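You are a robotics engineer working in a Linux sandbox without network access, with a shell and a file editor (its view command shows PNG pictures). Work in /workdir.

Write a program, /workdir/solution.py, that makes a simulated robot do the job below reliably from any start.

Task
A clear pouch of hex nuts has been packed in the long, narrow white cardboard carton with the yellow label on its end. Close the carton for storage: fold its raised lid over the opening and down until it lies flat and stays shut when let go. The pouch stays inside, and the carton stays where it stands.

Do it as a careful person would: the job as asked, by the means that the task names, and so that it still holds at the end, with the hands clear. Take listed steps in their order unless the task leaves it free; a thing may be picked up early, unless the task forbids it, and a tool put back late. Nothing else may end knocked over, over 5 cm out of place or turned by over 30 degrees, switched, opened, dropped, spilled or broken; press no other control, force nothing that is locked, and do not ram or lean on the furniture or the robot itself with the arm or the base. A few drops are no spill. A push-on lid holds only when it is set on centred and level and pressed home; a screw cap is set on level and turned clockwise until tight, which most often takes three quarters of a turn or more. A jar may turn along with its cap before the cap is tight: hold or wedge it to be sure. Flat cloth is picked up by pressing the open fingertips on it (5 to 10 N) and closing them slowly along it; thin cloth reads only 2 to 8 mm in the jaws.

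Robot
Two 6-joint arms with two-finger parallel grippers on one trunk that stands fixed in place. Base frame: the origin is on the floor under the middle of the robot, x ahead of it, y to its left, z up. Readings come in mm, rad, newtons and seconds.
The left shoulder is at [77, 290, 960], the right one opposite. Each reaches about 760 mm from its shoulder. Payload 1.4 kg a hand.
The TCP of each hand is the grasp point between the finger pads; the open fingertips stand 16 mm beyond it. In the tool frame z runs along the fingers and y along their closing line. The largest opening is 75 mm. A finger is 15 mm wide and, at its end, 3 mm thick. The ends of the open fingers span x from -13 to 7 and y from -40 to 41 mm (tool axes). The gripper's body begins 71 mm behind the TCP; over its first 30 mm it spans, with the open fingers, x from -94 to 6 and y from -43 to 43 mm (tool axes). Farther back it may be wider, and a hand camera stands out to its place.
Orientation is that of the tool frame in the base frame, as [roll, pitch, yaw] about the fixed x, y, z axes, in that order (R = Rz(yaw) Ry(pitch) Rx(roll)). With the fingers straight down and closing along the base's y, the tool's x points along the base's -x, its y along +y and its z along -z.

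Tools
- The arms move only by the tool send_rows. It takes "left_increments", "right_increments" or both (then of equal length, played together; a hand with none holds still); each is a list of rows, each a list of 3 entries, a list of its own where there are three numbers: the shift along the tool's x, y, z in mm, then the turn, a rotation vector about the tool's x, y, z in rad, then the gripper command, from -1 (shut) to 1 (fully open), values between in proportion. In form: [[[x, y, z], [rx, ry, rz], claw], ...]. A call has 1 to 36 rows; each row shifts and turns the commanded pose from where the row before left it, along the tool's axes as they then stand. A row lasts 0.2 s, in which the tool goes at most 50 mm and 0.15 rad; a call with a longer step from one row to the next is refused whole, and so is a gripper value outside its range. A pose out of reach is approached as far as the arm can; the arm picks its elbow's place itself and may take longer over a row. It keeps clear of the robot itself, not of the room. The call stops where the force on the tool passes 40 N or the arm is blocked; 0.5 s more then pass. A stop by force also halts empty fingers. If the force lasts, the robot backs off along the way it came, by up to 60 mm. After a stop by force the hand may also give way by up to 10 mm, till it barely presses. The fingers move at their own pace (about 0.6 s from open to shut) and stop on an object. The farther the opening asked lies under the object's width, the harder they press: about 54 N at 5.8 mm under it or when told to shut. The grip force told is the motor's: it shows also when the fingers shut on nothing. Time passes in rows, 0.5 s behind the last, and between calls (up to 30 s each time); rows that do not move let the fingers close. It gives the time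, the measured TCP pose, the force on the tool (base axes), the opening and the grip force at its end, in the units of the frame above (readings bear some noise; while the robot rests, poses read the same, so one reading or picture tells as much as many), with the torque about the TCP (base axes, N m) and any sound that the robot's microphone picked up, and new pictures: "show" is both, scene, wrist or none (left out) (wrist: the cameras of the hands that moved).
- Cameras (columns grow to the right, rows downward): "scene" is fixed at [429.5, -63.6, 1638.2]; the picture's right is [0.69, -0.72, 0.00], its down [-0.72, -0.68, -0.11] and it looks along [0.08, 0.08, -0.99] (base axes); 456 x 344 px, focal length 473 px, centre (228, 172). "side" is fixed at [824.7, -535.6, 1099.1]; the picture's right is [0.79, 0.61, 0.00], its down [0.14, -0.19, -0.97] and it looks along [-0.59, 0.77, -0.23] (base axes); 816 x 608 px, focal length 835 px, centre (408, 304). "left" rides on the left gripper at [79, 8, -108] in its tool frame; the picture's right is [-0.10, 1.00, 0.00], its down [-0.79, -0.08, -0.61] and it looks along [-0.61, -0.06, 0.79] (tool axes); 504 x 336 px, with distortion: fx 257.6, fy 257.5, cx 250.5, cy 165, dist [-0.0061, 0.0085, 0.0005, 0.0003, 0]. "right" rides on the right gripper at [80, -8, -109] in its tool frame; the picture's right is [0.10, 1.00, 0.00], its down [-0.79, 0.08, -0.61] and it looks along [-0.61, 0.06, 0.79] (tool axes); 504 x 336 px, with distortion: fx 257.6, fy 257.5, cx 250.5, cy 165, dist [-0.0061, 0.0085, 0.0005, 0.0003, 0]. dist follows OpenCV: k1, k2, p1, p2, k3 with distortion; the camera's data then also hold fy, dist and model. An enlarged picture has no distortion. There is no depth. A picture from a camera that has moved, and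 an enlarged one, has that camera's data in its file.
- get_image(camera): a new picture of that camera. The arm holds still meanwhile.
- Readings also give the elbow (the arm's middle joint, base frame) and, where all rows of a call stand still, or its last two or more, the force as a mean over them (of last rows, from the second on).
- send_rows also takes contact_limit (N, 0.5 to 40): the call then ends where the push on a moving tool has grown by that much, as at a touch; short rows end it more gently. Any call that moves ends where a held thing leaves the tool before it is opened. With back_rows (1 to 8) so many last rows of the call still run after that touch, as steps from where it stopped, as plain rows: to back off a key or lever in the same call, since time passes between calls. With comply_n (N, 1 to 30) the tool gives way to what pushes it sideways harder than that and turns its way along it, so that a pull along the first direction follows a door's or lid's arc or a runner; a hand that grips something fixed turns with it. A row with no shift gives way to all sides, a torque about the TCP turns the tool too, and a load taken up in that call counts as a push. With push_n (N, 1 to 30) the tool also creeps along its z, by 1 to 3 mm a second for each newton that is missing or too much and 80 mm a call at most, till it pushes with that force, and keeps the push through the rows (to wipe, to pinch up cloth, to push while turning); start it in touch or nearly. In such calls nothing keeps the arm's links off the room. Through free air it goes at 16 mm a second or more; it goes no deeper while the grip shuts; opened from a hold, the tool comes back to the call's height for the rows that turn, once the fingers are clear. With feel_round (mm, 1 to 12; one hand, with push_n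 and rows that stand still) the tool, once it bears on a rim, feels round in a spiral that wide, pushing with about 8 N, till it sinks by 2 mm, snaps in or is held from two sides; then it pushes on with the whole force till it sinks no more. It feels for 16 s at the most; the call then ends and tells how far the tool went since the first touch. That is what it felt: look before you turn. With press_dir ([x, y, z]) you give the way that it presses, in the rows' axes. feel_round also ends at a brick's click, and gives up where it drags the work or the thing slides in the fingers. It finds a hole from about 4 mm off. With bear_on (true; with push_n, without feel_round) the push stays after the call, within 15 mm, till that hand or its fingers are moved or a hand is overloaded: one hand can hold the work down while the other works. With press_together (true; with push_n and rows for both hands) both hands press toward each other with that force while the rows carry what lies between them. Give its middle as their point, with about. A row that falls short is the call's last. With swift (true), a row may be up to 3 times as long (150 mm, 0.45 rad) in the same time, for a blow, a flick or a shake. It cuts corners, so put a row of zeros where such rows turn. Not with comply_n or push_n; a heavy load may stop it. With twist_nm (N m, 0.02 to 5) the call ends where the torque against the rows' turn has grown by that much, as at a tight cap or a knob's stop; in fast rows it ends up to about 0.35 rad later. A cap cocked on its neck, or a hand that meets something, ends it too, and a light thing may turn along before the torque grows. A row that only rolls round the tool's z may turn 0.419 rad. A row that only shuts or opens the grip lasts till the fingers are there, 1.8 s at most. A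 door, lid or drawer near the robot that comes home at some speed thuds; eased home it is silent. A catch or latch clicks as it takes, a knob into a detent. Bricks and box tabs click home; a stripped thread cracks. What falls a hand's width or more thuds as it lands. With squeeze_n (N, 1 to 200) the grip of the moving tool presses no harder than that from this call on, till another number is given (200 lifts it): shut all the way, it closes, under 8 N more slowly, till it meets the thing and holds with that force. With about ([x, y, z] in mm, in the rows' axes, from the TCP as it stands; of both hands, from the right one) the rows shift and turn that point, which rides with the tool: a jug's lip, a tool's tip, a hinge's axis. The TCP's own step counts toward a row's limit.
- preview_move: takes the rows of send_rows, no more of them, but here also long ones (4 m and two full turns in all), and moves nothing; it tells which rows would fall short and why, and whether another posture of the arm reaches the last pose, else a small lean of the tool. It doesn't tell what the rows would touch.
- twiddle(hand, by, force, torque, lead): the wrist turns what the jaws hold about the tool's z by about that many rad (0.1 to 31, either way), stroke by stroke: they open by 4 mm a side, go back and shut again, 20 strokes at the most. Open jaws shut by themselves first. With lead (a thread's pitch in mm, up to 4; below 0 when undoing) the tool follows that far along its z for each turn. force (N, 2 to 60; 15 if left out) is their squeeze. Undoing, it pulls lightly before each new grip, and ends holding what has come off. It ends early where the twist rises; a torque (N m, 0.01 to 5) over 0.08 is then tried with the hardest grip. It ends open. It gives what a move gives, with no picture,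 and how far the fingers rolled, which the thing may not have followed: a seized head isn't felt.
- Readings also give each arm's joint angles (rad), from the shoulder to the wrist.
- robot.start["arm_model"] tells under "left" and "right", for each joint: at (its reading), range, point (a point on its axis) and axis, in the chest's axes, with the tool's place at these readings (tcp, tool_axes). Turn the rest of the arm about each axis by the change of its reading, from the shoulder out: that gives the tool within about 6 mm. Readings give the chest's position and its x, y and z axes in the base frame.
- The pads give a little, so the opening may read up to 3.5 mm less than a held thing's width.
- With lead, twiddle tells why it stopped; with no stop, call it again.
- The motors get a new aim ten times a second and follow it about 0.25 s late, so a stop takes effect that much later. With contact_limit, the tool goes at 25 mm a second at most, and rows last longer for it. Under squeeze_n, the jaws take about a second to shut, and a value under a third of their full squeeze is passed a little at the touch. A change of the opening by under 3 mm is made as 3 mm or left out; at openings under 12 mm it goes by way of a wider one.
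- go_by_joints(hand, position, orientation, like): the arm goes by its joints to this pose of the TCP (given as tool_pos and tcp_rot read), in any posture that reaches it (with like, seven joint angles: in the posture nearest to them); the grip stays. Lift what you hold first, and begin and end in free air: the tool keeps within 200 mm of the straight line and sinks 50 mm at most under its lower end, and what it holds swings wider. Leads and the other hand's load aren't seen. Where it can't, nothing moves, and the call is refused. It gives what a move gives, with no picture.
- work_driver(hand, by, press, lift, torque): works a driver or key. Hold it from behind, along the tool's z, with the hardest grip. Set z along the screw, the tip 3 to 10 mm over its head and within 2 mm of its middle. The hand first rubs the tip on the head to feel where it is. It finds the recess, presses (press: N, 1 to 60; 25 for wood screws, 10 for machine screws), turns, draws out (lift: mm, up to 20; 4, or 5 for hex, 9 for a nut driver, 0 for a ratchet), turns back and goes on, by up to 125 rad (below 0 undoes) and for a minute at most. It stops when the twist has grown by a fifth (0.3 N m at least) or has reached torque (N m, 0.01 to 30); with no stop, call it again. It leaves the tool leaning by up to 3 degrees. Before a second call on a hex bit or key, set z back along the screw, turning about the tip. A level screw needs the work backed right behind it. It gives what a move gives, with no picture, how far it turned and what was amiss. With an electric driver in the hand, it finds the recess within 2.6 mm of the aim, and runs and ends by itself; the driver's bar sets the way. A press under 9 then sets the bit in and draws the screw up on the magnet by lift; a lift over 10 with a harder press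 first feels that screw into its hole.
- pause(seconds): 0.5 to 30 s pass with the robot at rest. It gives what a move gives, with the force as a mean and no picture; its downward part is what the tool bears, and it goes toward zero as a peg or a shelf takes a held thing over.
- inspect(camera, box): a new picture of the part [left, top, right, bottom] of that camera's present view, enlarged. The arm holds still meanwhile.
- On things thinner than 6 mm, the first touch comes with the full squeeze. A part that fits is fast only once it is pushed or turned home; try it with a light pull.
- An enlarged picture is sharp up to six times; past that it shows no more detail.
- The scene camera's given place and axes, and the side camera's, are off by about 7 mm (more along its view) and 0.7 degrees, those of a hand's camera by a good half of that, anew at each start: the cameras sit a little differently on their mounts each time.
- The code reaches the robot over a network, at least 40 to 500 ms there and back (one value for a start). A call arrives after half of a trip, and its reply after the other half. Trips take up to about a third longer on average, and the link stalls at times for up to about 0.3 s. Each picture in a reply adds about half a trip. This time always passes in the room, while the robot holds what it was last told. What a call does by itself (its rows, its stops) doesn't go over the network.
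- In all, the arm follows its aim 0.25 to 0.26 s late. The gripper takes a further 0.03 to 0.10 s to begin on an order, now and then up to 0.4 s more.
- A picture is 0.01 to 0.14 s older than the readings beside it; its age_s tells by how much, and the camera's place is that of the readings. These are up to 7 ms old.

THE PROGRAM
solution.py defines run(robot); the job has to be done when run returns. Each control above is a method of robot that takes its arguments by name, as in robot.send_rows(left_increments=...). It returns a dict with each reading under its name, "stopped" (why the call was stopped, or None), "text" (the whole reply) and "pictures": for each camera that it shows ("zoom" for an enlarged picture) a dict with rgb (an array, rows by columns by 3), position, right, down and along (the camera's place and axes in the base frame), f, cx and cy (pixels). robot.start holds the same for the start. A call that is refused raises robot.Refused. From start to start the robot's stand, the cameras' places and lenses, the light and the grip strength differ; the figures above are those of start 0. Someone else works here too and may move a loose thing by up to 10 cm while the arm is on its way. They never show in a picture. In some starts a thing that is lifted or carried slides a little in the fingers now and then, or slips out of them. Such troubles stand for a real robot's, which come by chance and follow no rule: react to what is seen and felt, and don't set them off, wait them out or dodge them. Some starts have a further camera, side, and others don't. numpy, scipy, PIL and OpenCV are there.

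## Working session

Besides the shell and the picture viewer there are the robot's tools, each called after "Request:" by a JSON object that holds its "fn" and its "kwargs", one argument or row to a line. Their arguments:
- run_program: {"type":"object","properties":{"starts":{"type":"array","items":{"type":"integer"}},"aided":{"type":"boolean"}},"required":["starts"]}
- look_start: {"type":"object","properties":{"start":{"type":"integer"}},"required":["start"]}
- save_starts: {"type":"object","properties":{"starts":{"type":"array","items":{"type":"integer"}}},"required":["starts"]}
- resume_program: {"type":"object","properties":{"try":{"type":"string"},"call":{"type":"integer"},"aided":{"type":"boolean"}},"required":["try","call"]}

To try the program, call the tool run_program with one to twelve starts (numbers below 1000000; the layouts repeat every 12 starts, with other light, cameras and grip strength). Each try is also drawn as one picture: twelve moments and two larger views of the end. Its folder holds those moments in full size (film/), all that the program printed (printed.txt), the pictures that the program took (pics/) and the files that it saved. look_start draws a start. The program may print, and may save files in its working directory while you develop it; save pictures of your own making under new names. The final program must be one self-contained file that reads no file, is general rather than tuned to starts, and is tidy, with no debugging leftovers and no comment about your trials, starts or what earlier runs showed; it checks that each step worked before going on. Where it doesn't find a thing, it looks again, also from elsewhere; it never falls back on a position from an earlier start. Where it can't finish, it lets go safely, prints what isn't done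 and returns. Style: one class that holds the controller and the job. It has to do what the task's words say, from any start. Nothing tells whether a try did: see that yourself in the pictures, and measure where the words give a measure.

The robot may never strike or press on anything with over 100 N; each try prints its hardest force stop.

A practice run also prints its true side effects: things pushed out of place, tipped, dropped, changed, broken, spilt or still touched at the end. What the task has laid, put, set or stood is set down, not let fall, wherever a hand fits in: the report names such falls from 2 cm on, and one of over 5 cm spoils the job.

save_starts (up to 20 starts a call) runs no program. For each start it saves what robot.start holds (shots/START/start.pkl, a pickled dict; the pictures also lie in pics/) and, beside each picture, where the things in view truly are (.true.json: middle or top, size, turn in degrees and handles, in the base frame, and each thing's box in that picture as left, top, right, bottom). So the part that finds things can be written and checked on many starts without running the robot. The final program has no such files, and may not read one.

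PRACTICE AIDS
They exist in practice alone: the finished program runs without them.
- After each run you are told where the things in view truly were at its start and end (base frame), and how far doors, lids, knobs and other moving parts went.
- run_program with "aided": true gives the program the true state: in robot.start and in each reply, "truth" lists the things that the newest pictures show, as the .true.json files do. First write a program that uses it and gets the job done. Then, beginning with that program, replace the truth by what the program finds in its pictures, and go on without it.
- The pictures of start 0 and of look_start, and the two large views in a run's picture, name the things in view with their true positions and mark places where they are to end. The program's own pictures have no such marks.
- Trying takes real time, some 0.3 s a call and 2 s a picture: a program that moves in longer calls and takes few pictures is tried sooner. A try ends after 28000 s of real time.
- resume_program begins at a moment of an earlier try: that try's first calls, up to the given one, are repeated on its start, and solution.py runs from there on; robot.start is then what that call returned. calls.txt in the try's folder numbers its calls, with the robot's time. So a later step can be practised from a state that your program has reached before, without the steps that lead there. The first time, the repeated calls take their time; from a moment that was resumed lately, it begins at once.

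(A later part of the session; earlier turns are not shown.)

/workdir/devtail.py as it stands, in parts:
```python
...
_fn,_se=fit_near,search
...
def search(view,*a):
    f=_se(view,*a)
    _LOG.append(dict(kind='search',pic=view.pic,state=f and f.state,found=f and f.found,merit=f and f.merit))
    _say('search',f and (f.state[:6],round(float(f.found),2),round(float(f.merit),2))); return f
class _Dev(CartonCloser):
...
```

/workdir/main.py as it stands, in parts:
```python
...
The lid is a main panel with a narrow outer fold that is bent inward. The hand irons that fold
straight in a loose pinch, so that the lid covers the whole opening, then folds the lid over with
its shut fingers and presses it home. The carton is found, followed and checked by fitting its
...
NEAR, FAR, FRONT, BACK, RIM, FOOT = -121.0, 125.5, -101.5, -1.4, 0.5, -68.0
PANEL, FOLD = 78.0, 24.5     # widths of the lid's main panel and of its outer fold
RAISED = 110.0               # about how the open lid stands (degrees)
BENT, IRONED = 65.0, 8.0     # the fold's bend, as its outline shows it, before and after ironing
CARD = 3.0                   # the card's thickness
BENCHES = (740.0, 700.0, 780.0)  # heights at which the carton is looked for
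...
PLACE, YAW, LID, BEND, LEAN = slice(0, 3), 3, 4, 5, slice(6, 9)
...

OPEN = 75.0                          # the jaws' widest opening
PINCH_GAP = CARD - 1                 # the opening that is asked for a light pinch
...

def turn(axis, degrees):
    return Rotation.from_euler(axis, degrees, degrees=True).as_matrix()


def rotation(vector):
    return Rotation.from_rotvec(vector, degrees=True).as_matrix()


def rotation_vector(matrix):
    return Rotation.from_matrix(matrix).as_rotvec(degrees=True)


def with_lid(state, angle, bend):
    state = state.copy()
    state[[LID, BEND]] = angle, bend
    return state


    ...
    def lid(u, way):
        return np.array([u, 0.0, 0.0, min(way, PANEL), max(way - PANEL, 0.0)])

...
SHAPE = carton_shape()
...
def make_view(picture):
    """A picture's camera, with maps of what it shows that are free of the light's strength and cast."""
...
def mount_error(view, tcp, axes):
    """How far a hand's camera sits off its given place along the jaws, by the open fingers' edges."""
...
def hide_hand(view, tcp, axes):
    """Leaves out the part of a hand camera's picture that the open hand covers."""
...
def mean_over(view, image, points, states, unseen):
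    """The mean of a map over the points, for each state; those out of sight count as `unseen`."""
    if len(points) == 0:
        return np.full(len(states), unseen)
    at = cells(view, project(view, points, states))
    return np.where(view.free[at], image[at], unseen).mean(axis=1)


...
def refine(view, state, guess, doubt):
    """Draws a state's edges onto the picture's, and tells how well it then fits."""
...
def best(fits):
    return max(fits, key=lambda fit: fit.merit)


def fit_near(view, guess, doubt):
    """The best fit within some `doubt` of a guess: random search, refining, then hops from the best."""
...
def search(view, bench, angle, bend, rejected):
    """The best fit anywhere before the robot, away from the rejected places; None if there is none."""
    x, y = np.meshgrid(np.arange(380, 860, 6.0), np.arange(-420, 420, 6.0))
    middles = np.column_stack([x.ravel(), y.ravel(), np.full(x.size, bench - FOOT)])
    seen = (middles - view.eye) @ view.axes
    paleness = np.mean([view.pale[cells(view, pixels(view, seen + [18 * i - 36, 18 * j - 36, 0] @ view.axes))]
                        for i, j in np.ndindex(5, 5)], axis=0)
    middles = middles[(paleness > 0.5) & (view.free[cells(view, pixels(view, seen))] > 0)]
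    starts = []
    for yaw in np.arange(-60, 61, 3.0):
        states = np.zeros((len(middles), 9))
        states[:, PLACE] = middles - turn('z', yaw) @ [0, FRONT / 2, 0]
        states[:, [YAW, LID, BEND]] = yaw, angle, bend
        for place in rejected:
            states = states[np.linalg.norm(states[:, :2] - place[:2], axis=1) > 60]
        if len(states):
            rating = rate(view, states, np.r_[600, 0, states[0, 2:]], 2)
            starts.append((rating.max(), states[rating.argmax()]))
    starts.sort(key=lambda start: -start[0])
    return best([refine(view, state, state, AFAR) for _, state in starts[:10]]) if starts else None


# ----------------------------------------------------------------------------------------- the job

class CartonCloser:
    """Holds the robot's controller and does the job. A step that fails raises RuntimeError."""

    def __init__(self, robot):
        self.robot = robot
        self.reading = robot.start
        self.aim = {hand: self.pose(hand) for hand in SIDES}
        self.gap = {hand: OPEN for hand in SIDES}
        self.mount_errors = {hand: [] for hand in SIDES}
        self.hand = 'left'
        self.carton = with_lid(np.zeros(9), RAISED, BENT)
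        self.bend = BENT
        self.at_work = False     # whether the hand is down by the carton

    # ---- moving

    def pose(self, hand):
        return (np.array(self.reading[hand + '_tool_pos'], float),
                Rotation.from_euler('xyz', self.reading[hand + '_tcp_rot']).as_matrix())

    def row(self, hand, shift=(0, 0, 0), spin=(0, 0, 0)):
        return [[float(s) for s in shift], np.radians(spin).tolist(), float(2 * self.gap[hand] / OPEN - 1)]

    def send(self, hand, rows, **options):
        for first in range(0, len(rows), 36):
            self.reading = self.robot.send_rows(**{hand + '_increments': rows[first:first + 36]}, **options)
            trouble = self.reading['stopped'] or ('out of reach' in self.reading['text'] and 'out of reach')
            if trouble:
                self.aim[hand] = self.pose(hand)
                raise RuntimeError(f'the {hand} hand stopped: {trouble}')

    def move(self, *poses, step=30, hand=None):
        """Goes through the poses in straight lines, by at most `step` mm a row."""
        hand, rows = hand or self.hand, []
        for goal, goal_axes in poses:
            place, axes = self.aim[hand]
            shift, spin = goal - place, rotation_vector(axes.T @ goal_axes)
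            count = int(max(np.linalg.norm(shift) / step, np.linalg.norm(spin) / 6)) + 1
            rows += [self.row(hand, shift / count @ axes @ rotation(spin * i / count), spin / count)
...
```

Request:
{"fn": "run_program", "kwargs": {
  "starts": [0,1,5],
  "aided": true
}}

```text
start 0: the program ran to its end; ended at 101 s after 39 calls; force stops 0; side effects: none; picture: runs/010_start0/film.png
truly, at the start (base frame, mm): carton lid middle [591.0, -5.0, 844.0], turned to 110.0 degrees (shut 0.0, open 240.0); gun lever middle [504.0, 123.0, 753.0], turned to -0.0 degrees (shut 0.0, open 20.0); green tie wire middle [505.0, 71.0, 758.0]; red marked die middle [491.0, -237.0, 757.0], turned -90.0 degrees; wire hook middle [529.0, 163.0, 751.0], turned -56.0 degrees; outer fold of the carton lid middle [589.0, 1.0, 891.0], turned to 0.7 degrees (shut -58.0, open 150.0); termination gun middle [522.0, 127.0, 753.0], turned -90.0 degrees; orange marked die middle [491.0, -273.0, 757.0], turned -90.0 degrees; red jumper wire middle [531.0, -89.0, 745.0]; crimp tool handle middle [539.0, -217.0, 759.0], turned to -0.0 degrees (shut 0.0, open 13.0); clamp screw middle [547.0, 251.0, 756.0], turned to -0.0 degrees (shut 0.0, open 360.0); yellow marked die middle [490.0, -348.0, 757.0], turned -90.0 degrees; crimp gauge middle [566.0, -240.0, 753.0], turned -84.0 degrees; phone carton middle [593.0, -71.0, 775.0], turned -90.0 degrees; crimp tool case middle [527.0, -306.0, 755.0], turned -90.0 degrees; locator die middle [482.0, -387.0, 757.0], turned -90.0 degrees
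truly, at the end (base frame, mm): carton lid middle [591.0, -59.0, 808.0], turned to 0.1 degrees (shut 0.0, open 240.0); yellow marked die middle [490.0, -348.0, 757.0], turned -90.0 degrees; orange marked die middle [491.0, -273.0, 757.0], turned -90.0 degrees; locator die middle [482.0, -387.0, 757.0], turned -90.0 degrees; red marked die middle [491.0, -237.0, 757.0], turned -90.0 degrees; crimp tool case middle [527.0, -306.0, 755.0], turned -90.0 degrees; spare screw packet middle [517.0, -422.0, 757.0], turned -90.0 degrees; clamp screw middle [547.0, 251.0, 756.0], turned to -0.0 degrees (shut 0.0, open 360.0); small hex key middle [493.0, -452.0, 752.0], turned -90.0 degrees; crimp tool handle middle [539.0, -217.0, 759.0], turned to -0.0 degrees (shut 0.0, open 13.0); wire hook middle [529.0, 163.0, 751.0], turned -56.0 degrees; crimp ram middle [555.0, -405.0, 758.0], slid to -0.0 (shut 0.0, open 4.0); gun lever middle [504.0, 123.0, 753.0], turned to -0.0 degrees (shut 0.0, open 20.0); crimp tool middle [572.0, -305.0, 759.0], turned -90.0 degrees; crimp gauge middle [566.0, -240.0, 753.0], turned -84.0 degrees; green tie wire middle [505.0, 71.0, 758.0]
truly, parts that move: carton lid turns from 0 (shut) to 240 (open) degrees: 110 at the start, 0.1 to 110 on the way, 0.1 at the end; gun lever turns from 0 (shut) to 20 (open) degrees: -0 at the start, -0 to -0 on the way, -0 at the end; outer fold of the carton lid turns from -58 (shut) to 150 (open) degrees: 0.7 at the start, -58.5 to 0.7 on the way, -58.5 at the end; crimp tool handle turns from 0 (shut) to 13 (open) degrees: -0 at the start, -0 to -0 on the way, -0 at the end; clamp screw turns from 0 (shut) to 360 (open) degrees: -0 at the start, -0 to -0 on the way, -0 at the end; crimp ram slides from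 0 (shut) to 4 (open) mm: -0 at the start, -0 to -0 on the way, -0 at the end; gun lever turns from 0 (shut) to 20 (open) degrees: -0 at the start, -0 to -0 on the way, -0 at the end; gun lever turns from 0 (shut) to 20 (open) degrees: -0 at the start, -0 to -0 on the way, -0 at the end
The carton is shut.

start 1: the program ran to its end; ended at 175 s after 73 calls; force stops 0; side effects: none; picture: runs/010_start1/film.png
truly, at the start (base frame, mm): carton lid middle [641.0, 95.0, 844.0], turned to 110.0 degrees (shut 0.0, open 240.0); red marked die middle [541.0, -137.0, 757.0], turned -90.0 degrees; orange marked die middle [541.0, -173.0, 757.0], turned -90.0 degrees; yellow marked die middle [540.0, -248.0, 757.0], turned -90.0 degrees; green tie wire middle [555.0, 171.0, 758.0]; gun lever middle [554.0, 223.0, 753.0], turned to -0.0 degrees (shut 0.0, open 20.0); locator die middle [532.0, -287.0, 757.0], turned -90.0 degrees; crimp tool handle middle [589.0, -118.0, 759.0], turned to -0.0 degrees (shut 0.0, open 13.0); crimp tool case middle [577.0, -206.0, 755.0], turned -90.0 degrees; outer fold of the carton lid middle [639.0, 101.0, 891.0], turned to 0.7 degrees (shut -58.0, open 150.0); wire hook middle [579.0, 263.0, 751.0], turned -56.0 degrees; termination gun middle [572.0, 227.0, 753.0], turned -90.0 degrees; crimp gauge middle [616.0, -140.0, 753.0], turned -84.0 degrees; red jumper wire middle [581.0, 11.0, 745.0]; spare screw packet middle [567.0, -322.0, 757.0], turned -90.0 degrees; crimp tool middle [622.0, -205.0, 759.0], turned -90.0 degrees
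truly, at the end (base frame, mm): carton lid middle [642.0, 41.0, 808.0], turned to 0.1 degrees (shut 0.0, open 240.0); locator die middle [532.0, -287.0, 757.0], turned -90.0 degrees; yellow marked die middle [540.0, -248.0, 757.0], turned -90.0 degrees; small hex key middle [543.0, -352.0, 752.0], turned -90.0 degrees; spare screw packet middle [567.0, -322.0, 757.0], turned -90.0 degrees; gun lever middle [554.0, 223.0, 753.0], turned to -0.0 degrees (shut 0.0, open 20.0); orange marked die middle [541.0, -173.0, 757.0], turned -90.0 degrees; wire hook middle [579.0, 263.0, 751.0], turned -56.0 degrees; green tie wire middle [555.0, 171.0, 758.0]; red marked die middle [541.0, -137.0, 757.0], turned -90.0 degrees; clamp screw middle [597.0, 351.0, 756.0], turned to -0.0 degrees (shut 0.0, open 360.0); crimp tool case middle [577.0, -206.0, 755.0], turned -90.0 degrees; crimp ram middle [605.0, -305.0, 758.0], slid to -0.0 (shut 0.0, open 4.0); termination gun middle [572.0, 227.0, 753.0], turned -90.0 degrees; crimp tool middle [622.0, -205.0, 759.0], turned -90.0 degrees; crimp tool handle middle [589.0, -118.0, 759.0], turned to -0.0 degrees (shut 0.0, open 13.0)
truly, parts that move: carton lid turns from 0 (shut) to 240 (open) degrees: 110 at the start, 0.1 to 110 on the way, 0.1 at the end; gun lever turns from 0 (shut) to 20 (open) degrees: -0 at the start, -0 to -0 on the way, -0 at the end; crimp tool handle turns from 0 (shut) to 13 (open) degrees: -0 at the start, -0 to -0 on the way, -0 at the end; outer fold of the carton lid turns from -58 (shut) to 150 (open) degrees: 0.7 at the start, -58.5 to 0.7 on the way, -58.5 at the end; clamp screw turns from 0 (shut) to 360 (open) degrees: -0 at the start, -0 to -0 on the way, -0 at the end; crimp ram slides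 from 0 (shut) to 4 (open) mm: -0 at the start, -0 to -0 on the way, -0 at the end; gun lever turns from 0 (shut) to 20 (open) degrees: -0 at the start, -0 to -0 on the way, -0 at the end; gun lever turns from 0 (shut) to 20 (open) degrees: -0 at the start, -0 to -0 on the way, -0 at the end
Setback: the left hand stopped: stopped in row 12 (left hand): the held thing left the tool; the commanded pose is now the measured one
The carton is shut.

start 5: the program ran to its end; ended at 94 s after 40 calls; force stops 0; side effects: none; picture: runs/010_start5/film.png
truly, at the start (base frame, mm): carton lid middle [591.0, 45.0, 844.0], turned to 110.0 degrees (shut 0.0, open 240.0); green tie wire middle [505.0, 121.0, 758.0]; gun lever middle [504.0, 173.0, 753.0], turned to -0.0 degrees (shut 0.0, open 20.0); outer fold of the carton lid middle [589.0, 51.0, 891.0], turned to 0.7 degrees (shut -58.0, open 150.0); wire hook middle [529.0, 213.0, 751.0], turned -56.0 degrees; termination gun middle [522.0, 177.0, 753.0], turned -90.0 degrees; red marked die middle [491.0, -187.0, 757.0], turned -90.0 degrees; red jumper wire middle [531.0, -39.0, 745.0]; clamp screw middle [547.0, 301.0, 756.0], turned to -0.0 degrees (shut 0.0, open 360.0); orange marked die middle [491.0, -223.0, 757.0], turned -90.0 degrees; phone carton middle [593.0, -21.0, 775.0], turned -90.0 degrees; crimp tool handle middle [539.0, -167.0, 759.0], turned to -0.0 degrees (shut 0.0, open 13.0); yellow marked die middle [490.0, -298.0, 757.0], turned -90.0 degrees; gun lever middle [643.0, 184.0, 753.0], turned to -0.0 degrees (shut 0.0, open 20.0); crimp tool case middle [527.0, -255.0, 755.0], turned -90.0 degrees; bench clamp middle [618.0, 297.0, 757.0], turned -90.0 degrees
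truly, at the end (base frame, mm): carton lid middle [591.0, -9.0, 808.0], turned to 0.1 degrees (shut 0.0, open 240.0); locator die middle [482.0, -337.0, 757.0], turned -90.0 degrees; yellow marked die middle [490.0, -298.0, 757.0], turned -90.0 degrees; orange marked die middle [491.0, -223.0, 757.0], turned -90.0 degrees; small hex key middle [493.0, -402.0, 752.0], turned -90.0 degrees; spare screw packet middle [517.0, -372.0, 757.0], turned -90.0 degrees; red marked die middle [491.0, -187.0, 757.0], turned -90.0 degrees; crimp tool case middle [527.0, -256.0, 755.0], turned -90.0 degrees; gun lever middle [504.0, 173.0, 753.0], turned to -0.0 degrees (shut 0.0, open 20.0); clamp screw middle [547.0, 301.0, 756.0], turned to -0.0 degrees (shut 0.0, open 360.0); wire hook middle [529.0, 213.0, 751.0], turned -56.0 degrees; crimp ram middle [555.0, -354.0, 758.0], slid to -0.0 (shut 0.0, open 4.0); green tie wire middle [505.0, 121.0, 758.0]; crimp tool handle middle [539.0, -167.0, 759.0], turned to -0.0 degrees (shut 0.0, open 13.0); crimp tool middle [572.0, -255.0, 759.0], turned -90.0 degrees; termination gun middle [522.0, 177.0, 753.0], turned -90.0 degrees
truly, parts that move: carton lid turns from 0 (shut) to 240 (open) degrees: 110 at the start, 0.1 to 110 on the way, 0.1 at the end; gun lever turns from 0 (shut) to 20 (open) degrees: -0 at the start, -0 to -0 on the way, -0 at the end; outer fold of the carton lid turns from -58 (shut) to 150 (open) degrees: 0.7 at the start, -58.5 to 0.7 on the way, -58.5 at the end; clamp screw turns from 0 (shut) to 360 (open) degrees: -0 at the start, -0 to -0 on the way, -0 at the end; crimp tool handle turns from 0 (shut) to 13 (open) degrees: -0 at the start, -0 to -0 on the way, -0 at the end; gun lever turns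 from 0 (shut) to 20 (open) degrees: -0 at the start, -0 to -0 on the way, -0 at the end; gun lever turns from 0 (shut) to 20 (open) degrees: -0 at the start, -0 to -0 on the way, -0 at the end; clamp pad slides from 12 (shut) to -36 (open) mm: -0 at the start, -0 to -0 on the way, -0 at the end
The carton is shut.
```

```bash
cd /workdir; for s in 0 1 5; do echo == $s; cat runs/010_start$s/dev.txt; done
```

```text
== 0
search (array([604.6, -22.4, 802.8,  -0.7, 114.6,  66.2]), 0.82, 0.97)
t16 fit [587.8 -43.1 806.9  -0.3 114.4  66.8   2.1   2.8  -5. ] found 0.88 merit 1.07 yel 0.93 cov 0.43 mount [-4.6] true [590.  -19.  808.   -0.  110.   58.7]
  settle 0.0s [ 1.3 -0.3  0.8] [ 0.2  0.3 -0. ]
t22 fit [592.  -41.5 817.8  -0.4 115.7  66.4   4.    2.3  -4.9] found 0.83 merit 1.00 yel 1.00 cov 0.33 mount [-0.6] true [590.  -19.  808.   -0.  110.   58.7]
  settle 2.1s [0.1 0.  1.3] [-0.2 -0.1  0.1]
t29 fit [593.3 -34.4 819.5  -0.4 114.5  66.    4.    2.   -5. ] found 0.89 merit 0.85 yel 0.50 cov 0.39 mount [-0.9] true [590.  -19.  808.   -0.  110.   58.7]
  settle 3.9s [-0.4  0.1 -1.9] [ 0.1  0.3 -0.4]
t34 fit [591.9 -33.2 819.6  -0.4 114.   66.1   4.    2.2  -5. ] found 0.91 merit 0.86 yel 0.50 cov 0.41 mount [-0.8] true [590.  -19.  808.   -0.  110.   58.7]
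  gap 2.4 4.3
t44 fit [591.  -36.7 817.1  -0.3 110.1   7.2   4.6   2.5  -6.3] found 0.78 merit 0.78 yel 0.50 cov 0.42 mount [-0.6] true [591.  -21.  808.    0.6 105.9   2.3]
t67 fit [587.6 -39.3 810.4  -0.2   0.1   0.4   3.8   2.4  -6.4] found 0.80 merit 1.14 yel 0.91 cov 0.77 mount [-3.9] true [591.  -21.  808.    0.6   1.2   4.1]
t67 fit [589.1 -41.9 810.3  -0.2 101.1   6.5   3.2   2.3  -6.3] found 0.68 merit 0.93 yel 0.94 cov 0.77 mount [-3.9] true [591.  -21.  808.    0.6   1.2   4.1]
  t81 heard: thud, thud
  press (aim,hand,fz) 70/73/0.0 15/25/2.4 10/21/2.2 6/17/0.7 2/16/3.2 -2/16/4.1 -6/16/3.5 140/138/-1.4
t96 fit [588.6 -41.1 807.1  -0.2  -0.6   0.1   3.4   2.9  -6.3] found 0.80 merit 1.14 yel 0.97 cov 0.77 mount [-3.8] true [590.  -20.  808.    0.6   0.1  -0.5]
== 1
search (array([630.3,  82.7, 823.7,   0.1, 111.8,  66.2]), 0.85, 1.06)
t16 fit [633.1  71.2 818.8   0.1 112.1  66.1   0.3   3.1   2.8] found 0.91 merit 1.15 yel 0.98 cov 0.41 mount [0.5] true [640.   81.  808.   -0.  110.   58.7]
  settle 1.1s [-1.  -0.3 -1. ] [-0.1  0.   0.1]
t22 fit [630.6  78.8 819.6   0.1 110.8  65.8  -0.8   4.2   2.3] found 0.85 merit 1.11 yel 0.99 cov 0.31 mount [1.1] true [640.   81.  808.   -0.  110.   58.7]
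  settle 1.1s [-0.6  0.5  1.3] [-0.2 -0.1  0.1]
t28 fit [629.5  81.5 821.2   0.1 110.5  65.7  -0.9   4.4   2. ] found 0.89 merit 0.88 yel 0.50 cov 0.34 mount [1.2] true [640.   81.  808.   -0.  110.   58.7]
  settle 3.3s [ 1.  -0.6 -0.2] [-0.  -0.  -0.4]
t33 fit [629.   77.9 821.4   0.2 113.   65.   -1.7   4.7   1.7] found 0.94 merit 0.85 yel 0.50 cov 0.41 mount [1.6] true [640.   81.  808.   -0.  110.   58.7]
  settle 6.7s [-0.4  0.5 -1.1] [ 0.1 -0.1  0.1]
t41 fit [630.7  77.9 822.3   0.2 113.6  66.   -1.8   4.7   1.7] found 0.94 merit 0.87 yel 0.50 cov 0.39 mount [1.2] true [640.   81.  808.   -0.  110.   58.7]
search (array([631.1,  81.1, 822.6,   0.4, 126.1,  63.4]), 0.82, 0.97)
t72 fit [633.6  63.4 815.6   0.4 115.1  64.   -1.1   3.7   2.6] found 0.81 merit 0.99 yel 0.95 cov 0.42 mount [0.9] true [641.   80.  808.    0.6 105.6   1.4]
  settle 2.2s [-1.  -0.7 -1.2] [-0.1  0.  -0.1]
t79 fit [634.3  69.4 816.7   0.4 110.9  64.5  -1.8   4.9   1.1] found 0.74 merit 0.98 yel 0.99 cov 0.37 mount [1.2] true [641.   80.  808.    0.6 105.6   1.4]
  settle 1.1s [ 0.8 -0.   2.6] [-0.  -0.4  0. ]
t86 fit [635.2  74.4 817.3   0.3 107.9  64.5  -2.2   5.2   1.8] found 0.84 merit 0.81 yel 0.50 cov 0.41 mount [1.4] true [641.   80.  808.    0.6 105.6   1.4]
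  settle 5.2s [-0.4  0.5 -0.2] [ 0.  -0.   0.1]
t93 fit [632.6  72.9 818.6   0.4 109.7  65.5  -1.2   4.5   1.3] found 0.86 merit 0.79 yel 0.50 cov 0.39 mount [1.1] true [641.   80.  808.    0.6 105.6   1.4]
  settle 7.6s [-1.1 -0.1 -2.4] [ 0.1  0.3 -0.1]
t101 fit [632.9  75.5 820.3   0.4 110.8  66.   -1.2   4.6   1.1] found 0.88 merit 0.80 yel 0.50 cov 0.41 mount [1.4] true [641.   80.  808.    0.6 105.6   1.4]
  gap 1.9 4.2
t113 fit [633.2  76.7 820.2   0.4 102.3   9.   -0.7   4.5   1.2] found 0.79 merit 0.83 yel 0.50 cov 0.38 mount [1.6] true [641.   79.  808.    0.6 101.7   1.6]
t137 fit [633.   67.7 815.8   0.4  -0.6   0.5  -0.2   3.7   2.1] found 0.83 merit 1.11 yel 0.95 cov 0.79 mount [-1.5] true [641.   79.  808.    0.6   0.7   1.9]
t137 fit [634.5  68.4 815.2   0.4 101.    7.5   0.2   3.6   2.3] found 0.69 merit 0.90 yel 0.97 cov 0.78 mount [-1.5] true [641.   79.  808.    0.6   0.7   1.9]
  press (aim,hand,fz) 70/73/-0.9 15/24/1.4 10/19/1.2 6/15/1.1 2/11/2.4 -2/6/2.3 -6/6/3.5 -10/6/2.9 -14/5/3.4 140/141/0.2
t171 fit [634.2  66.4 813.2   0.4  -1.    0.   -0.1   4.1   2.1] found 0.81 merit 1.18 yel 0.98 cov 0.79 mount [-4.1] true [641.   79.  808.    0.6   0.1  -0.5]
== 5
search (array([595.9,  25.1, 808.7,  -0.1, 108.5,  65.1]), 0.76, 0.82)
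t14 fit [587.4  27.8 814.9  -0.2 109.7  65.1  -1.3   2.    2.2] found 0.84 merit 1.12 yel 0.97 cov 0.36 mount [-4.8] true [590.   32.  808.   -0.  110.   58.7]
  settle 1.7s [1.1 0.3 0.7] [ 0.2 -0.3  0. ]
t20 fit [588.4  29.9 812.6  -0.2 110.1  64.7  -2.9   2.5   1. ] found 0.81 merit 1.14 yel 0.98 cov 0.31 mount [-3.4] true [590.   32.  808.   -0.  110.   58.7]
  settle 0.9s [-0.7 -0.1 -1.6] [-0.1  0.   0.2]
t26 fit [587.3  31.  813.4  -0.2 110.1  65.4  -2.8   2.2   0.6] found 0.91 merit 0.87 yel 0.50 cov 0.37 mount [-3.6] true [590.   32.  808.   -0.  110.   58.7]
  t33 heard: thud
  gap 3.0 3.5
t36 fit [586.1  30.8 810.6  -0.1 103.7   8.5  -2.    2.7   0.2] found 0.74 merit 0.79 yel 0.50 cov 0.39 mount [-3.6] true [591.   30.  808.    0.6 104.8   1.8]
t58 fit [588.8  28.3 810.2  -0.1   3.    0.   -1.2   2.6   1.6] found 0.84 merit 1.11 yel 0.95 cov 0.78 mount [-3.] true [591.   30.  808.    0.6   0.8   2.4]
t58 fit [590.3  26.8 809.   -0.1  99.6   7.9  -1.2   2.7   2.5] found 0.72 merit 0.89 yel 0.95 cov 0.74 mount [-3.] true [591.   30.  808.    0.6   0.8   2.4]
  t76 heard: thud
  press (aim,hand,fz) 70/72/0.1 15/24/2.3 10/18/1.7 6/14/2.3 2/11/2.9 -2/6/1.5 -6/3/1.8 -10/3/2.7 -14/3/3.1 -18/2/3.3 140/141/-1.9
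t90 fit [588.7  23.2 810.4  -0.1  -0.6   0.3  -2.2   2.9   1.6] found 0.85 merit 1.13 yel 0.96 cov 0.78 mount [-6.9] true [591.   30.  808.    0.6   0.1  -0.5]
```

View /workdir/runs/010_start1/film.png

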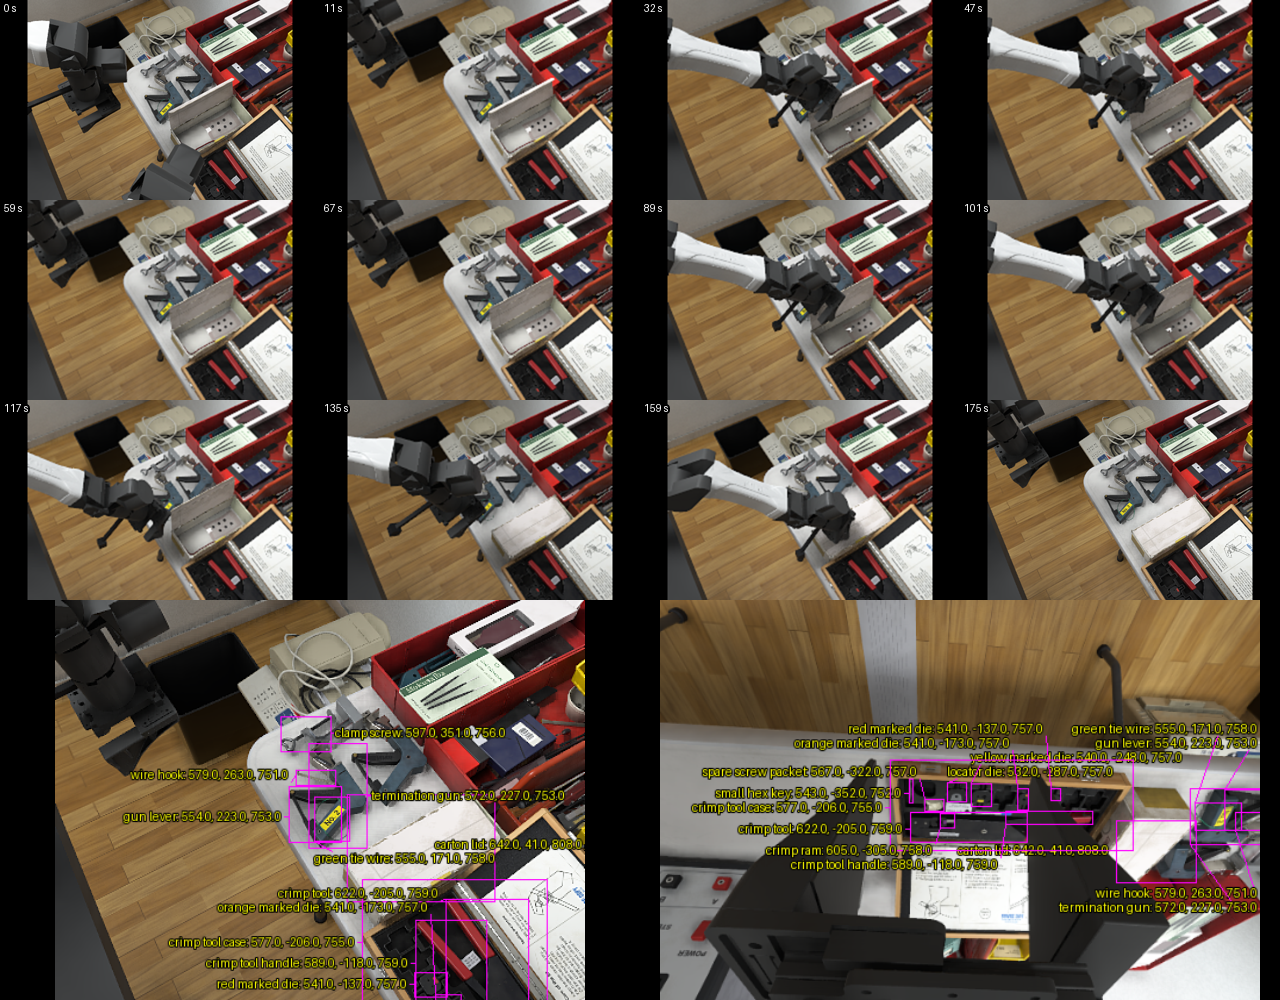

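```bash
cd /workdir; python3 - <<'EOF'
s=open('main.py').read()
i=s.index("# ----------------------------------------------------------------------------------------- the job")
s=s[:i]+'''# ----------------------------------------------------------------------------------------- the job

class CartonCloser:
    """Holds the robot's controller and does the job. A step that fails raises RuntimeError."""

    def __init__(self, robot):
        self.robot = robot
        self.troubles = (RuntimeError, robot.Refused)
        self.reading = robot.start
        self.aim = {hand: self.pose(hand) for hand in SIDES}
        self.gap = {hand: OPEN for hand in SIDES}
        self.mount_errors = {hand: [] for hand in SIDES}
        self.hand = 'left'
        self.carton = None       # its state as last seen
        self.stand = None        # its place just before it was first touched
        self.ironed = False      # whether the fold has been pinched straight
        self.at_work = False     # whether the hand is down by the carton

    # ---- moving

    def pose(self, hand):
        return (np.array(self.reading[hand + '_tool_pos'], float),
                Rotation.from_euler('xyz', self.reading[hand + '_tcp_rot']).as_matrix())

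    def row(self, hand, shift=(0, 0, 0), spin=(0, 0, 0)):
        return [[float(s) for s in shift], np.radians(spin).tolist(), float(2 * self.gap[hand] / OPEN - 1)]

    def send(self, hand, rows, **options):
        for first in range(0, len(rows), 36):
            self.reading = self.robot.send_rows(**{hand + '_increments': rows[first:first + 36]}, **options)
            trouble = self.reading['stopped'] or ('out of reach' in self.reading['text'] and 'out of reach')
            if trouble:
                self.aim[hand] = self.pose(hand)
                raise RuntimeError(f'the {hand} hand stopped: {trouble}')

    def move(self, *poses, step=30, hand=None):
        """Goes through the poses in straight lines, by at most `step` mm a row."""
        hand, rows = hand or self.hand, []
        place, axes = self.aim[hand]
        for goal, goal_axes in poses:
            shift, spin = goal - place, rotation_vector(axes.T @ goal_axes)
            count = int(max(np.linalg.norm(shift) / step, np.linalg.norm(spin) / 6)) + 1
            rows += [self.row(hand, shift / count @ axes @ rotation(spin * i / count), spin / count)
                     for i in range(count)]
            place, axes = goal, goal_axes
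        self.send(hand, rows)
        self.aim[hand] = place, axes

    def settle(self, goal):
        """Aims beyond a pose until the soft joints have truly brought the hand there."""
        for _ in range(6):
            (place, axes), (aim, aim_axes) = self.pose(self.hand), self.aim[self.hand]
            shift, spin = goal[0] - place, rotation_vector(goal[1] @ axes.T)
            if abs(shift @ axes[:, 1]) < 0.8 and np.linalg.norm(shift) < 3 and np.linalg.norm(spin) < 0.7:
                return
            self.move((aim + 0.8 * shift, rotation(0.8 * spin) @ aim_axes))

    def jaws(self, *gaps):
        """Takes the jaws through these openings, a row each, and waits for them."""
        rows = []
        for gap in gaps + gaps[-1:] * 4:
            self.gap[self.hand] = gap
            rows.append(self.row(self.hand))
        try:
            self.send(self.hand, rows)
        except RuntimeError as trouble:
            if 'left the tool' not in str(trouble):  # card that gives way feels like a lost grip
                raise
            self.send(self.hand, rows[-4:])

    def at(self, u, angle, radius, roll, tilt=40, point=(0, 0, 0)):
        """The pose that puts a point of the tool `radius` from the hinge at a lid's `angle`.

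        The fingers point along the hinge, `tilt` up from straight down, with the hand rolled over
        to the lid's outer side by `roll`.
        """
        heading = turn('z', self.carton[YAW])
        axes = heading @ turn('x', -roll) @ DOWN @ turn('y', -tilt)
        spot = self.carton[PLACE] + heading @ turn('x', 90 - angle) @ [u, 0, radius]
        return spot - axes @ point, rotation(self.carton[LEAN]).T @ axes

    def pinch_angle(self):
        """The angle about the hinge at which the middle of the fold lies."""
        return self.carton[LID] - 0.1 * self.carton[BEND]

    def jaw_pose(self, u):
        """A pose with the jaws across the crease and their middle plane through the hinge."""
        return self.at(u, self.pinch_angle(), PANEL - 8, self.pinch_angle() - 90)

    def fingertip(self, angle, radius, u=PUSH_AT):
        return self.at(u, angle, radius, 20, 42, FINGERTIP)

    def overlook(self):
        """A pose above the lid's height, from which the hand's camera sees all of the carton."""
        return self.at(NEAR - 110, 95, 155, 5, tilt=18)

    def park(self, hand, out=310):
        self.move((np.array([290.0, SIDES[hand] * out, 1000.0]), DOWN @ turn('y', -10)), hand=hand, step=40)

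    def withdraw(self):
        """Lets go, and backs out along the hinge and up."""
        if self.at_work:
            if 0 < self.gap[self.hand] < OPEN:
                self.jaws(OPEN)
            place, axes = self.aim[self.hand]
            lifted = np.r_[place[:2], max(place[2], self.carton[PLACE][2] + 65)]
            back = turn('z', self.carton[YAW]) @ [-1, 0, 0]
            way = max(0, -CLEAR_AT - (place - self.carton[PLACE]) @ back)
            self.move((lifted, axes), (lifted + way * back, axes), self.overlook(), step=15)
            self.at_work = False
            self.jaws(OPEN)

    # ---- looking

    def hand_view(self, hand):
        self.send(hand, [self.row(hand)], show='wrist')
        view, (tcp, axes) = make_view(self.reading['pictures'][hand]), self.pose(hand)
        error = mount_error(view, tcp, axes)
        if error is not None:
            self.mount_errors[hand].append(error)
        view.eye += axes[:, 1] * np.median(self.mount_errors[hand] or [0])
        view.pivot = tcp
        hide_hand(view, tcp, axes)
        return view

    def fixed_view(self, camera):
        return make_view(self.robot.get_image(camera=camera)['pictures'][camera])

    def look(self, doubt, *guesses):
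        """Fits the carton anew to the hand's picture. Its label, where in sight, has to be yellow."""
        view = self.hand_view(self.hand)
        fit = best([fit_near(view, guess, doubt) for guess in guesses or [self.carton]])
        if fit.found < 0.6 or mean_over(view, view.yellow, SHAPE.label, fit.state[None], 0.7)[0] < 0.65:
            raise RuntimeError('the hand camera does not show the carton where it was expected')
        self.carton = fit.state
        return view

    def views(self):
        """One view of the bench after another, each from elsewhere or with the arms elsewhere."""
        for out in (310, 420, 360):
            for hand in SIDES:
                self.park(hand, out)
            yield self.fixed_view('scene')
        for hand in SIDES:
            self.park(hand, 120)
            yield self.hand_view(hand)
            self.park(hand)
        if 'side' in self.robot.start['pictures']:
            yield self.fixed_view('side')

    # ---- the steps

    def find(self):
        """Finds the carton from afar, and makes sure of it by its label with the nearer hand."""
        lids = [(RAISED, IRONED if self.ironed else BENT)]
        if self.stand is not None:  # once the lid has been touched, it may be down
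            lids.append((0.0, 0.0))
        rejected = []
        for bench in BENCHES:
            for view in self.views():
                fits = [fit for lid in lids for fit in search(view, bench, *lid, rejected) if fit.found > 0.5]
                if not fits:
                    continue
                self.carton = best(fits).state
                self.hand = 'left' if self.carton[PLACE][1] > -120 else 'right'
                for hand in SIDES:
                    self.park(hand)
                try:
                    self.move(self.overlook())
                    self.look(FIRST, self.carton, *[with_lid(self.carton, *lid) for lid in lids[::-1]
                                                    if abs(lid[0] - self.carton[LID]) > STANDING])
                    return
                except RuntimeError as trouble:
                    print('Looking again:', trouble)
                    rejected = [best(fits).state[PLACE]]
        raise LookupError('the carton was not found')

    def straddle(self):
        """Brings the open jaws about the lid, their middle plane truly through the hinge."""
        self.at_work = True
        self.move(self.jaw_pose(CLEAR_AT))
        self.settle(self.jaw_pose(CLEAR_AT))
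        self.look(MOVED)
        if self.stand is None:
            self.stand = self.carton[PLACE]
        self.move(self.jaw_pose(PINCH_AT), step=15)
        for _ in range(6):
            self.settle(self.jaw_pose(PINCH_AT))
            self.look(NUDGED)
            tcp, axes = self.pose(self.hand)
            across = rotation(self.carton[LEAN]) @ axes[:, 1]
            hinge = turn('z', self.carton[YAW])[:, 0]
            beside = abs((self.carton[PLACE] + PINCH_AT * hinge - tcp) @ across)
            askew = abs(np.degrees(hinge @ across))
            if beside < 1.5 and askew < 1 and np.linalg.norm(self.jaw_pose(PINCH_AT)[0] - tcp) < 6:
                return
        if beside > 4 or askew > 2.5:
            raise RuntimeError('the jaws could not be lined up with the hinge')

    def iron(self):
        """Pinches the bend out of the lid's outer fold: the jaws have to close flat on the card."""
        self.straddle()
        self.jaws(55, 40, *np.linspace(30, CARD / 2, 9))
        gap, force = (self.reading[f'{self.hand}_finger_{name}'] for name in ('gap', 'force'))
        self.jaws(8, 15, 30, OPEN)
        if gap > CARD + 2 or force < 1:
            raise RuntimeError('the jaws did not close flat on the lid')
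        self.ironed = True
        self.look(NUDGED, with_lid(self.carton, self.pinch_angle(), IRONED))

    def fold_over(self):
        """Sweeps the lid over the opening with the shut fingers, from behind it."""
        behind = self.carton[LID] + 32
        self.at_work = True
        self.move(self.jaw_pose(CLEAR_AT), step=20)
        self.jaws(0.0)
        self.move(self.fingertip(behind, 72, CLEAR_AT), self.fingertip(behind, 72), step=20)
        self.move(*[self.fingertip(angle, 64) for angle in np.linspace(behind, 20, 26)], step=10)
        self.withdraw()
        self.look(MOVED, with_lid(self.carton, 0, 0), self.carton)
        if self.carton[LID] > STANDING:
            raise RuntimeError('the lid still stands')

    def press(self, firmness):
        """Lowers the shut fingers onto the lid until it holds them back by `firmness` mm."""
        def lag():
            return self.pose(self.hand)[0][2] - self.aim[self.hand][0][2]

        place, axes = self.fingertip(0, PANEL - 10)
        self.at_work = True
        self.jaws(0.0)
        self.move((place + [0, 0, 70], axes), step=20)
        self.move((place + [0, 0, 15], axes), step=6)
        free_lag = lag()
        for height in range(10, -50, -4):
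            self.move((place + [0, 0, height], axes), step=2)
            if lag() > free_lag + firmness:
                self.withdraw()
                return
        raise RuntimeError('the fingers did not meet the lid')

    def lies_shut(self):
        """Whether the lid, with the hand off it, stays level with the rim and hides the inside."""
        self.robot.pause(seconds=1.5)
        view = self.look(MOVED, with_lid(self.carton, 0, 0))
        covered = mean_over(view, view.blank, SHAPE.opening, self.carton[None], 0.7)[0]
        return covered > 0.6 and -4 < self.carton[LID] < 1.5

    def close(self):
        self.find()
        if self.carton[LID] > STANDING:
            if not self.ironed:
                self.iron()
            self.fold_over()
        for firmness in (9, 14, 20):
            self.press(firmness)
            if self.lies_shut():
                return
        raise RuntimeError('the lid does not lie flat')

    def outcome(self):
        """Tries the job, anew after each setback, and says how it stands."""
        for _ in range(ATTEMPTS):
            try:
                self.withdraw()
                self.close()
            except LookupError as trouble:
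                return f'Not done: {trouble}, and it has not been seen shut.'
            except self.troubles as trouble:
                print('Setback:', trouble)
                continue
            if not self.ironed:
                return "Not done: the lid is down, but its outer fold may still be bent into the carton."
            shift = np.linalg.norm((self.carton[PLACE] - self.stand)[:2])
            if shift > 30:
                return f'The carton is shut, but it stands about {shift:.0f} mm from where it stood.'
            return 'The carton is shut.'
        return 'Not done: the lid could not be closed flat.'

    def run(self):
        print(self.outcome())
        try:
            self.withdraw()
            self.park(self.hand)
        except self.troubles as trouble:
            print('Not done: the hand could not be parked;', trouble)


def run(robot):
    CartonCloser(robot).run()
'''
s=s.replace('''    """The best fit anywhere before the robot, away from the rejected places; None if there is none."""''','''    """The likeliest fits anywhere before the robot, away from the rejected places."""''')
s=s.replace("    return best([refine(view, state, state, AFAR) for _, state in starts[:10]]) if starts else None","    return [refine(view, state, state, AFAR) for _, state in starts[:10]]")
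s=s.replace("place[:2], axis=1) > 60]","place[:2], axis=1) > 40]")
s=s.replace("RAISED = 110.0               # about how the open lid stands (degrees)\n","RAISED = 110.0               # about how the open lid stands (degrees)\nSTANDING = 45.0              # a lid that is lower than this sinks by itself\n")
i=s.index("OPEN = 75.0"); j=s.index("def turn(")
s=s[:i]+'''# Places along the hinge (u): for the hand to be clear of the lid, to pinch it and to push it.
CLEAR_AT, PINCH_AT, PUSH_AT = NEAR - 55, NEAR + 50, NEAR + 75

OPEN = 75.0                        # the jaws' widest opening
FINGERTIP = (5.0, 0.0, 16.0)       # the lowest point of the tilted fingers, in tool axes
DOWN = np.diag([-1.0, 1.0, -1.0])  # the tool's axes with the fingers straight down
SIDES = {'left': 1, 'right': -1}
ATTEMPTS = 5


'''+s[j:]
s=s.replace("straight in a loose pinch","straight in a light pinch")
open('main.py','w').write(s)
d=open('devtail.py').read()
d=d.replace("""    f=_se(view,*a)
""","""    fs=_se(view,*a); f=best(fs) if fs else None
""").replace("round(float(f.merit),2))); return f","round(float(f.merit),2))); return fs")
open('devtail.py','w').write(d)
EOF
cat main.py devtail.py > solution.py; python3 -c "import solution"; sed -n 1,50p main.py
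```

```text
"""Closes the long white carton.

The lid is a main panel with a narrow outer fold that is bent inward. The hand irons that fold
straight in a light pinch, so that the lid covers the whole opening, then folds the lid over with
its shut fingers and presses it home. The carton is found, followed and checked by fitting its
shape to the pictures.
"""
from types import SimpleNamespace

import cv2
import numpy as np
from scipy.ndimage import gaussian_filter1d, map_coordinates
from scipy.spatial.transform import Rotation

# The carton in its own frame (mm): the origin is the middle of the lid's hinge, u runs along the
# hinge away from the label, v from the opening across the hinge, w up.
NEAR, FAR, FRONT, BACK, RIM, FOOT = -121.0, 125.5, -101.5, -1.4, 0.5, -68.0
PANEL, FOLD = 78.0, 24.5     # widths of the lid's main panel and of its outer fold
RAISED = 110.0               # about how the open lid stands (degrees)
STANDING = 45.0              # a lid that is lower than this sinks by itself
BENT, IRONED = 65.0, 8.0     # the fold's bend, as its outline shows it, before and after ironing
CARD = 3.0                   # the card's thickness
BENCHES = (740.0, 700.0, 780.0)  # heights at which the carton is looked for

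# A state of the carton: the hinge's middle (mm), its heading, the lid's angle (0 is shut) and the
# fold's bend (0 is straight), then the rotation vector by which the hand truly lies off its
# reading (all in degrees).
PLACE, YAW, LID, BEND, LEAN = slice(0, 3), 3, 4, 5, slice(6, 9)

# How far a state may be off: from afar, at the hand's first look, after a move, after a nudge.
AFAR = np.array([20, 20, 15, 6, 12, 3, 0.01, 0.01, 0.01])
FIRST = np.array([15, 15, 15, 0.7, 5, 3, 3.5, 3.5, 3.5])
MOVED = np.array([7, 7, 7, 0.3, 4, 3, 2, 2, 2])
NUDGED = np.array([4, 4, 4, 0.3, 3, 3, 1, 1, 1])

# Places along the hinge (u): for the hand to be clear of the lid, to pinch it and to push it.
CLEAR_AT, PINCH_AT, PUSH_AT = NEAR - 55, NEAR + 50, NEAR + 75

OPEN = 75.0                        # the jaws' widest opening
FINGERTIP = (5.0, 0.0, 16.0)       # the lowest point of the tilted fingers, in tool axes
DOWN = np.diag([-1.0, 1.0, -1.0])  # the tool's axes with the fingers straight down
SIDES = {'left': 1, 'right': -1}
ATTEMPTS = 5


def turn(axis, degrees):
    return Rotation.from_euler(axis, degrees, degrees=True).as_matrix()


def rotation(vector):
```

```bash
cd /workdir; python3 - <<'EOF'
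s=open('main.py').read()
s=s.replace('''                    self.look(FIRST, self.carton, *[with_lid(self.carton, *lid) for lid in lids[::-1]
                                                    if abs(lid[0] - self.carton[LID]) > STANDING])
''','''                    self.look(FIRST, *[with_lid(self.carton, *lid) for lid in lids])
''')
s=s.replace("FIRST = np.array([15, 15, 15, 0.7, 5, 3,","FIRST = np.array([15, 15, 15, 0.7, 9, 3,")
open('main.py','w').write(s)
EOF
cat main.py devtail.py > solution.py; python3 -c "import solution"
```

```text
(no output)
```

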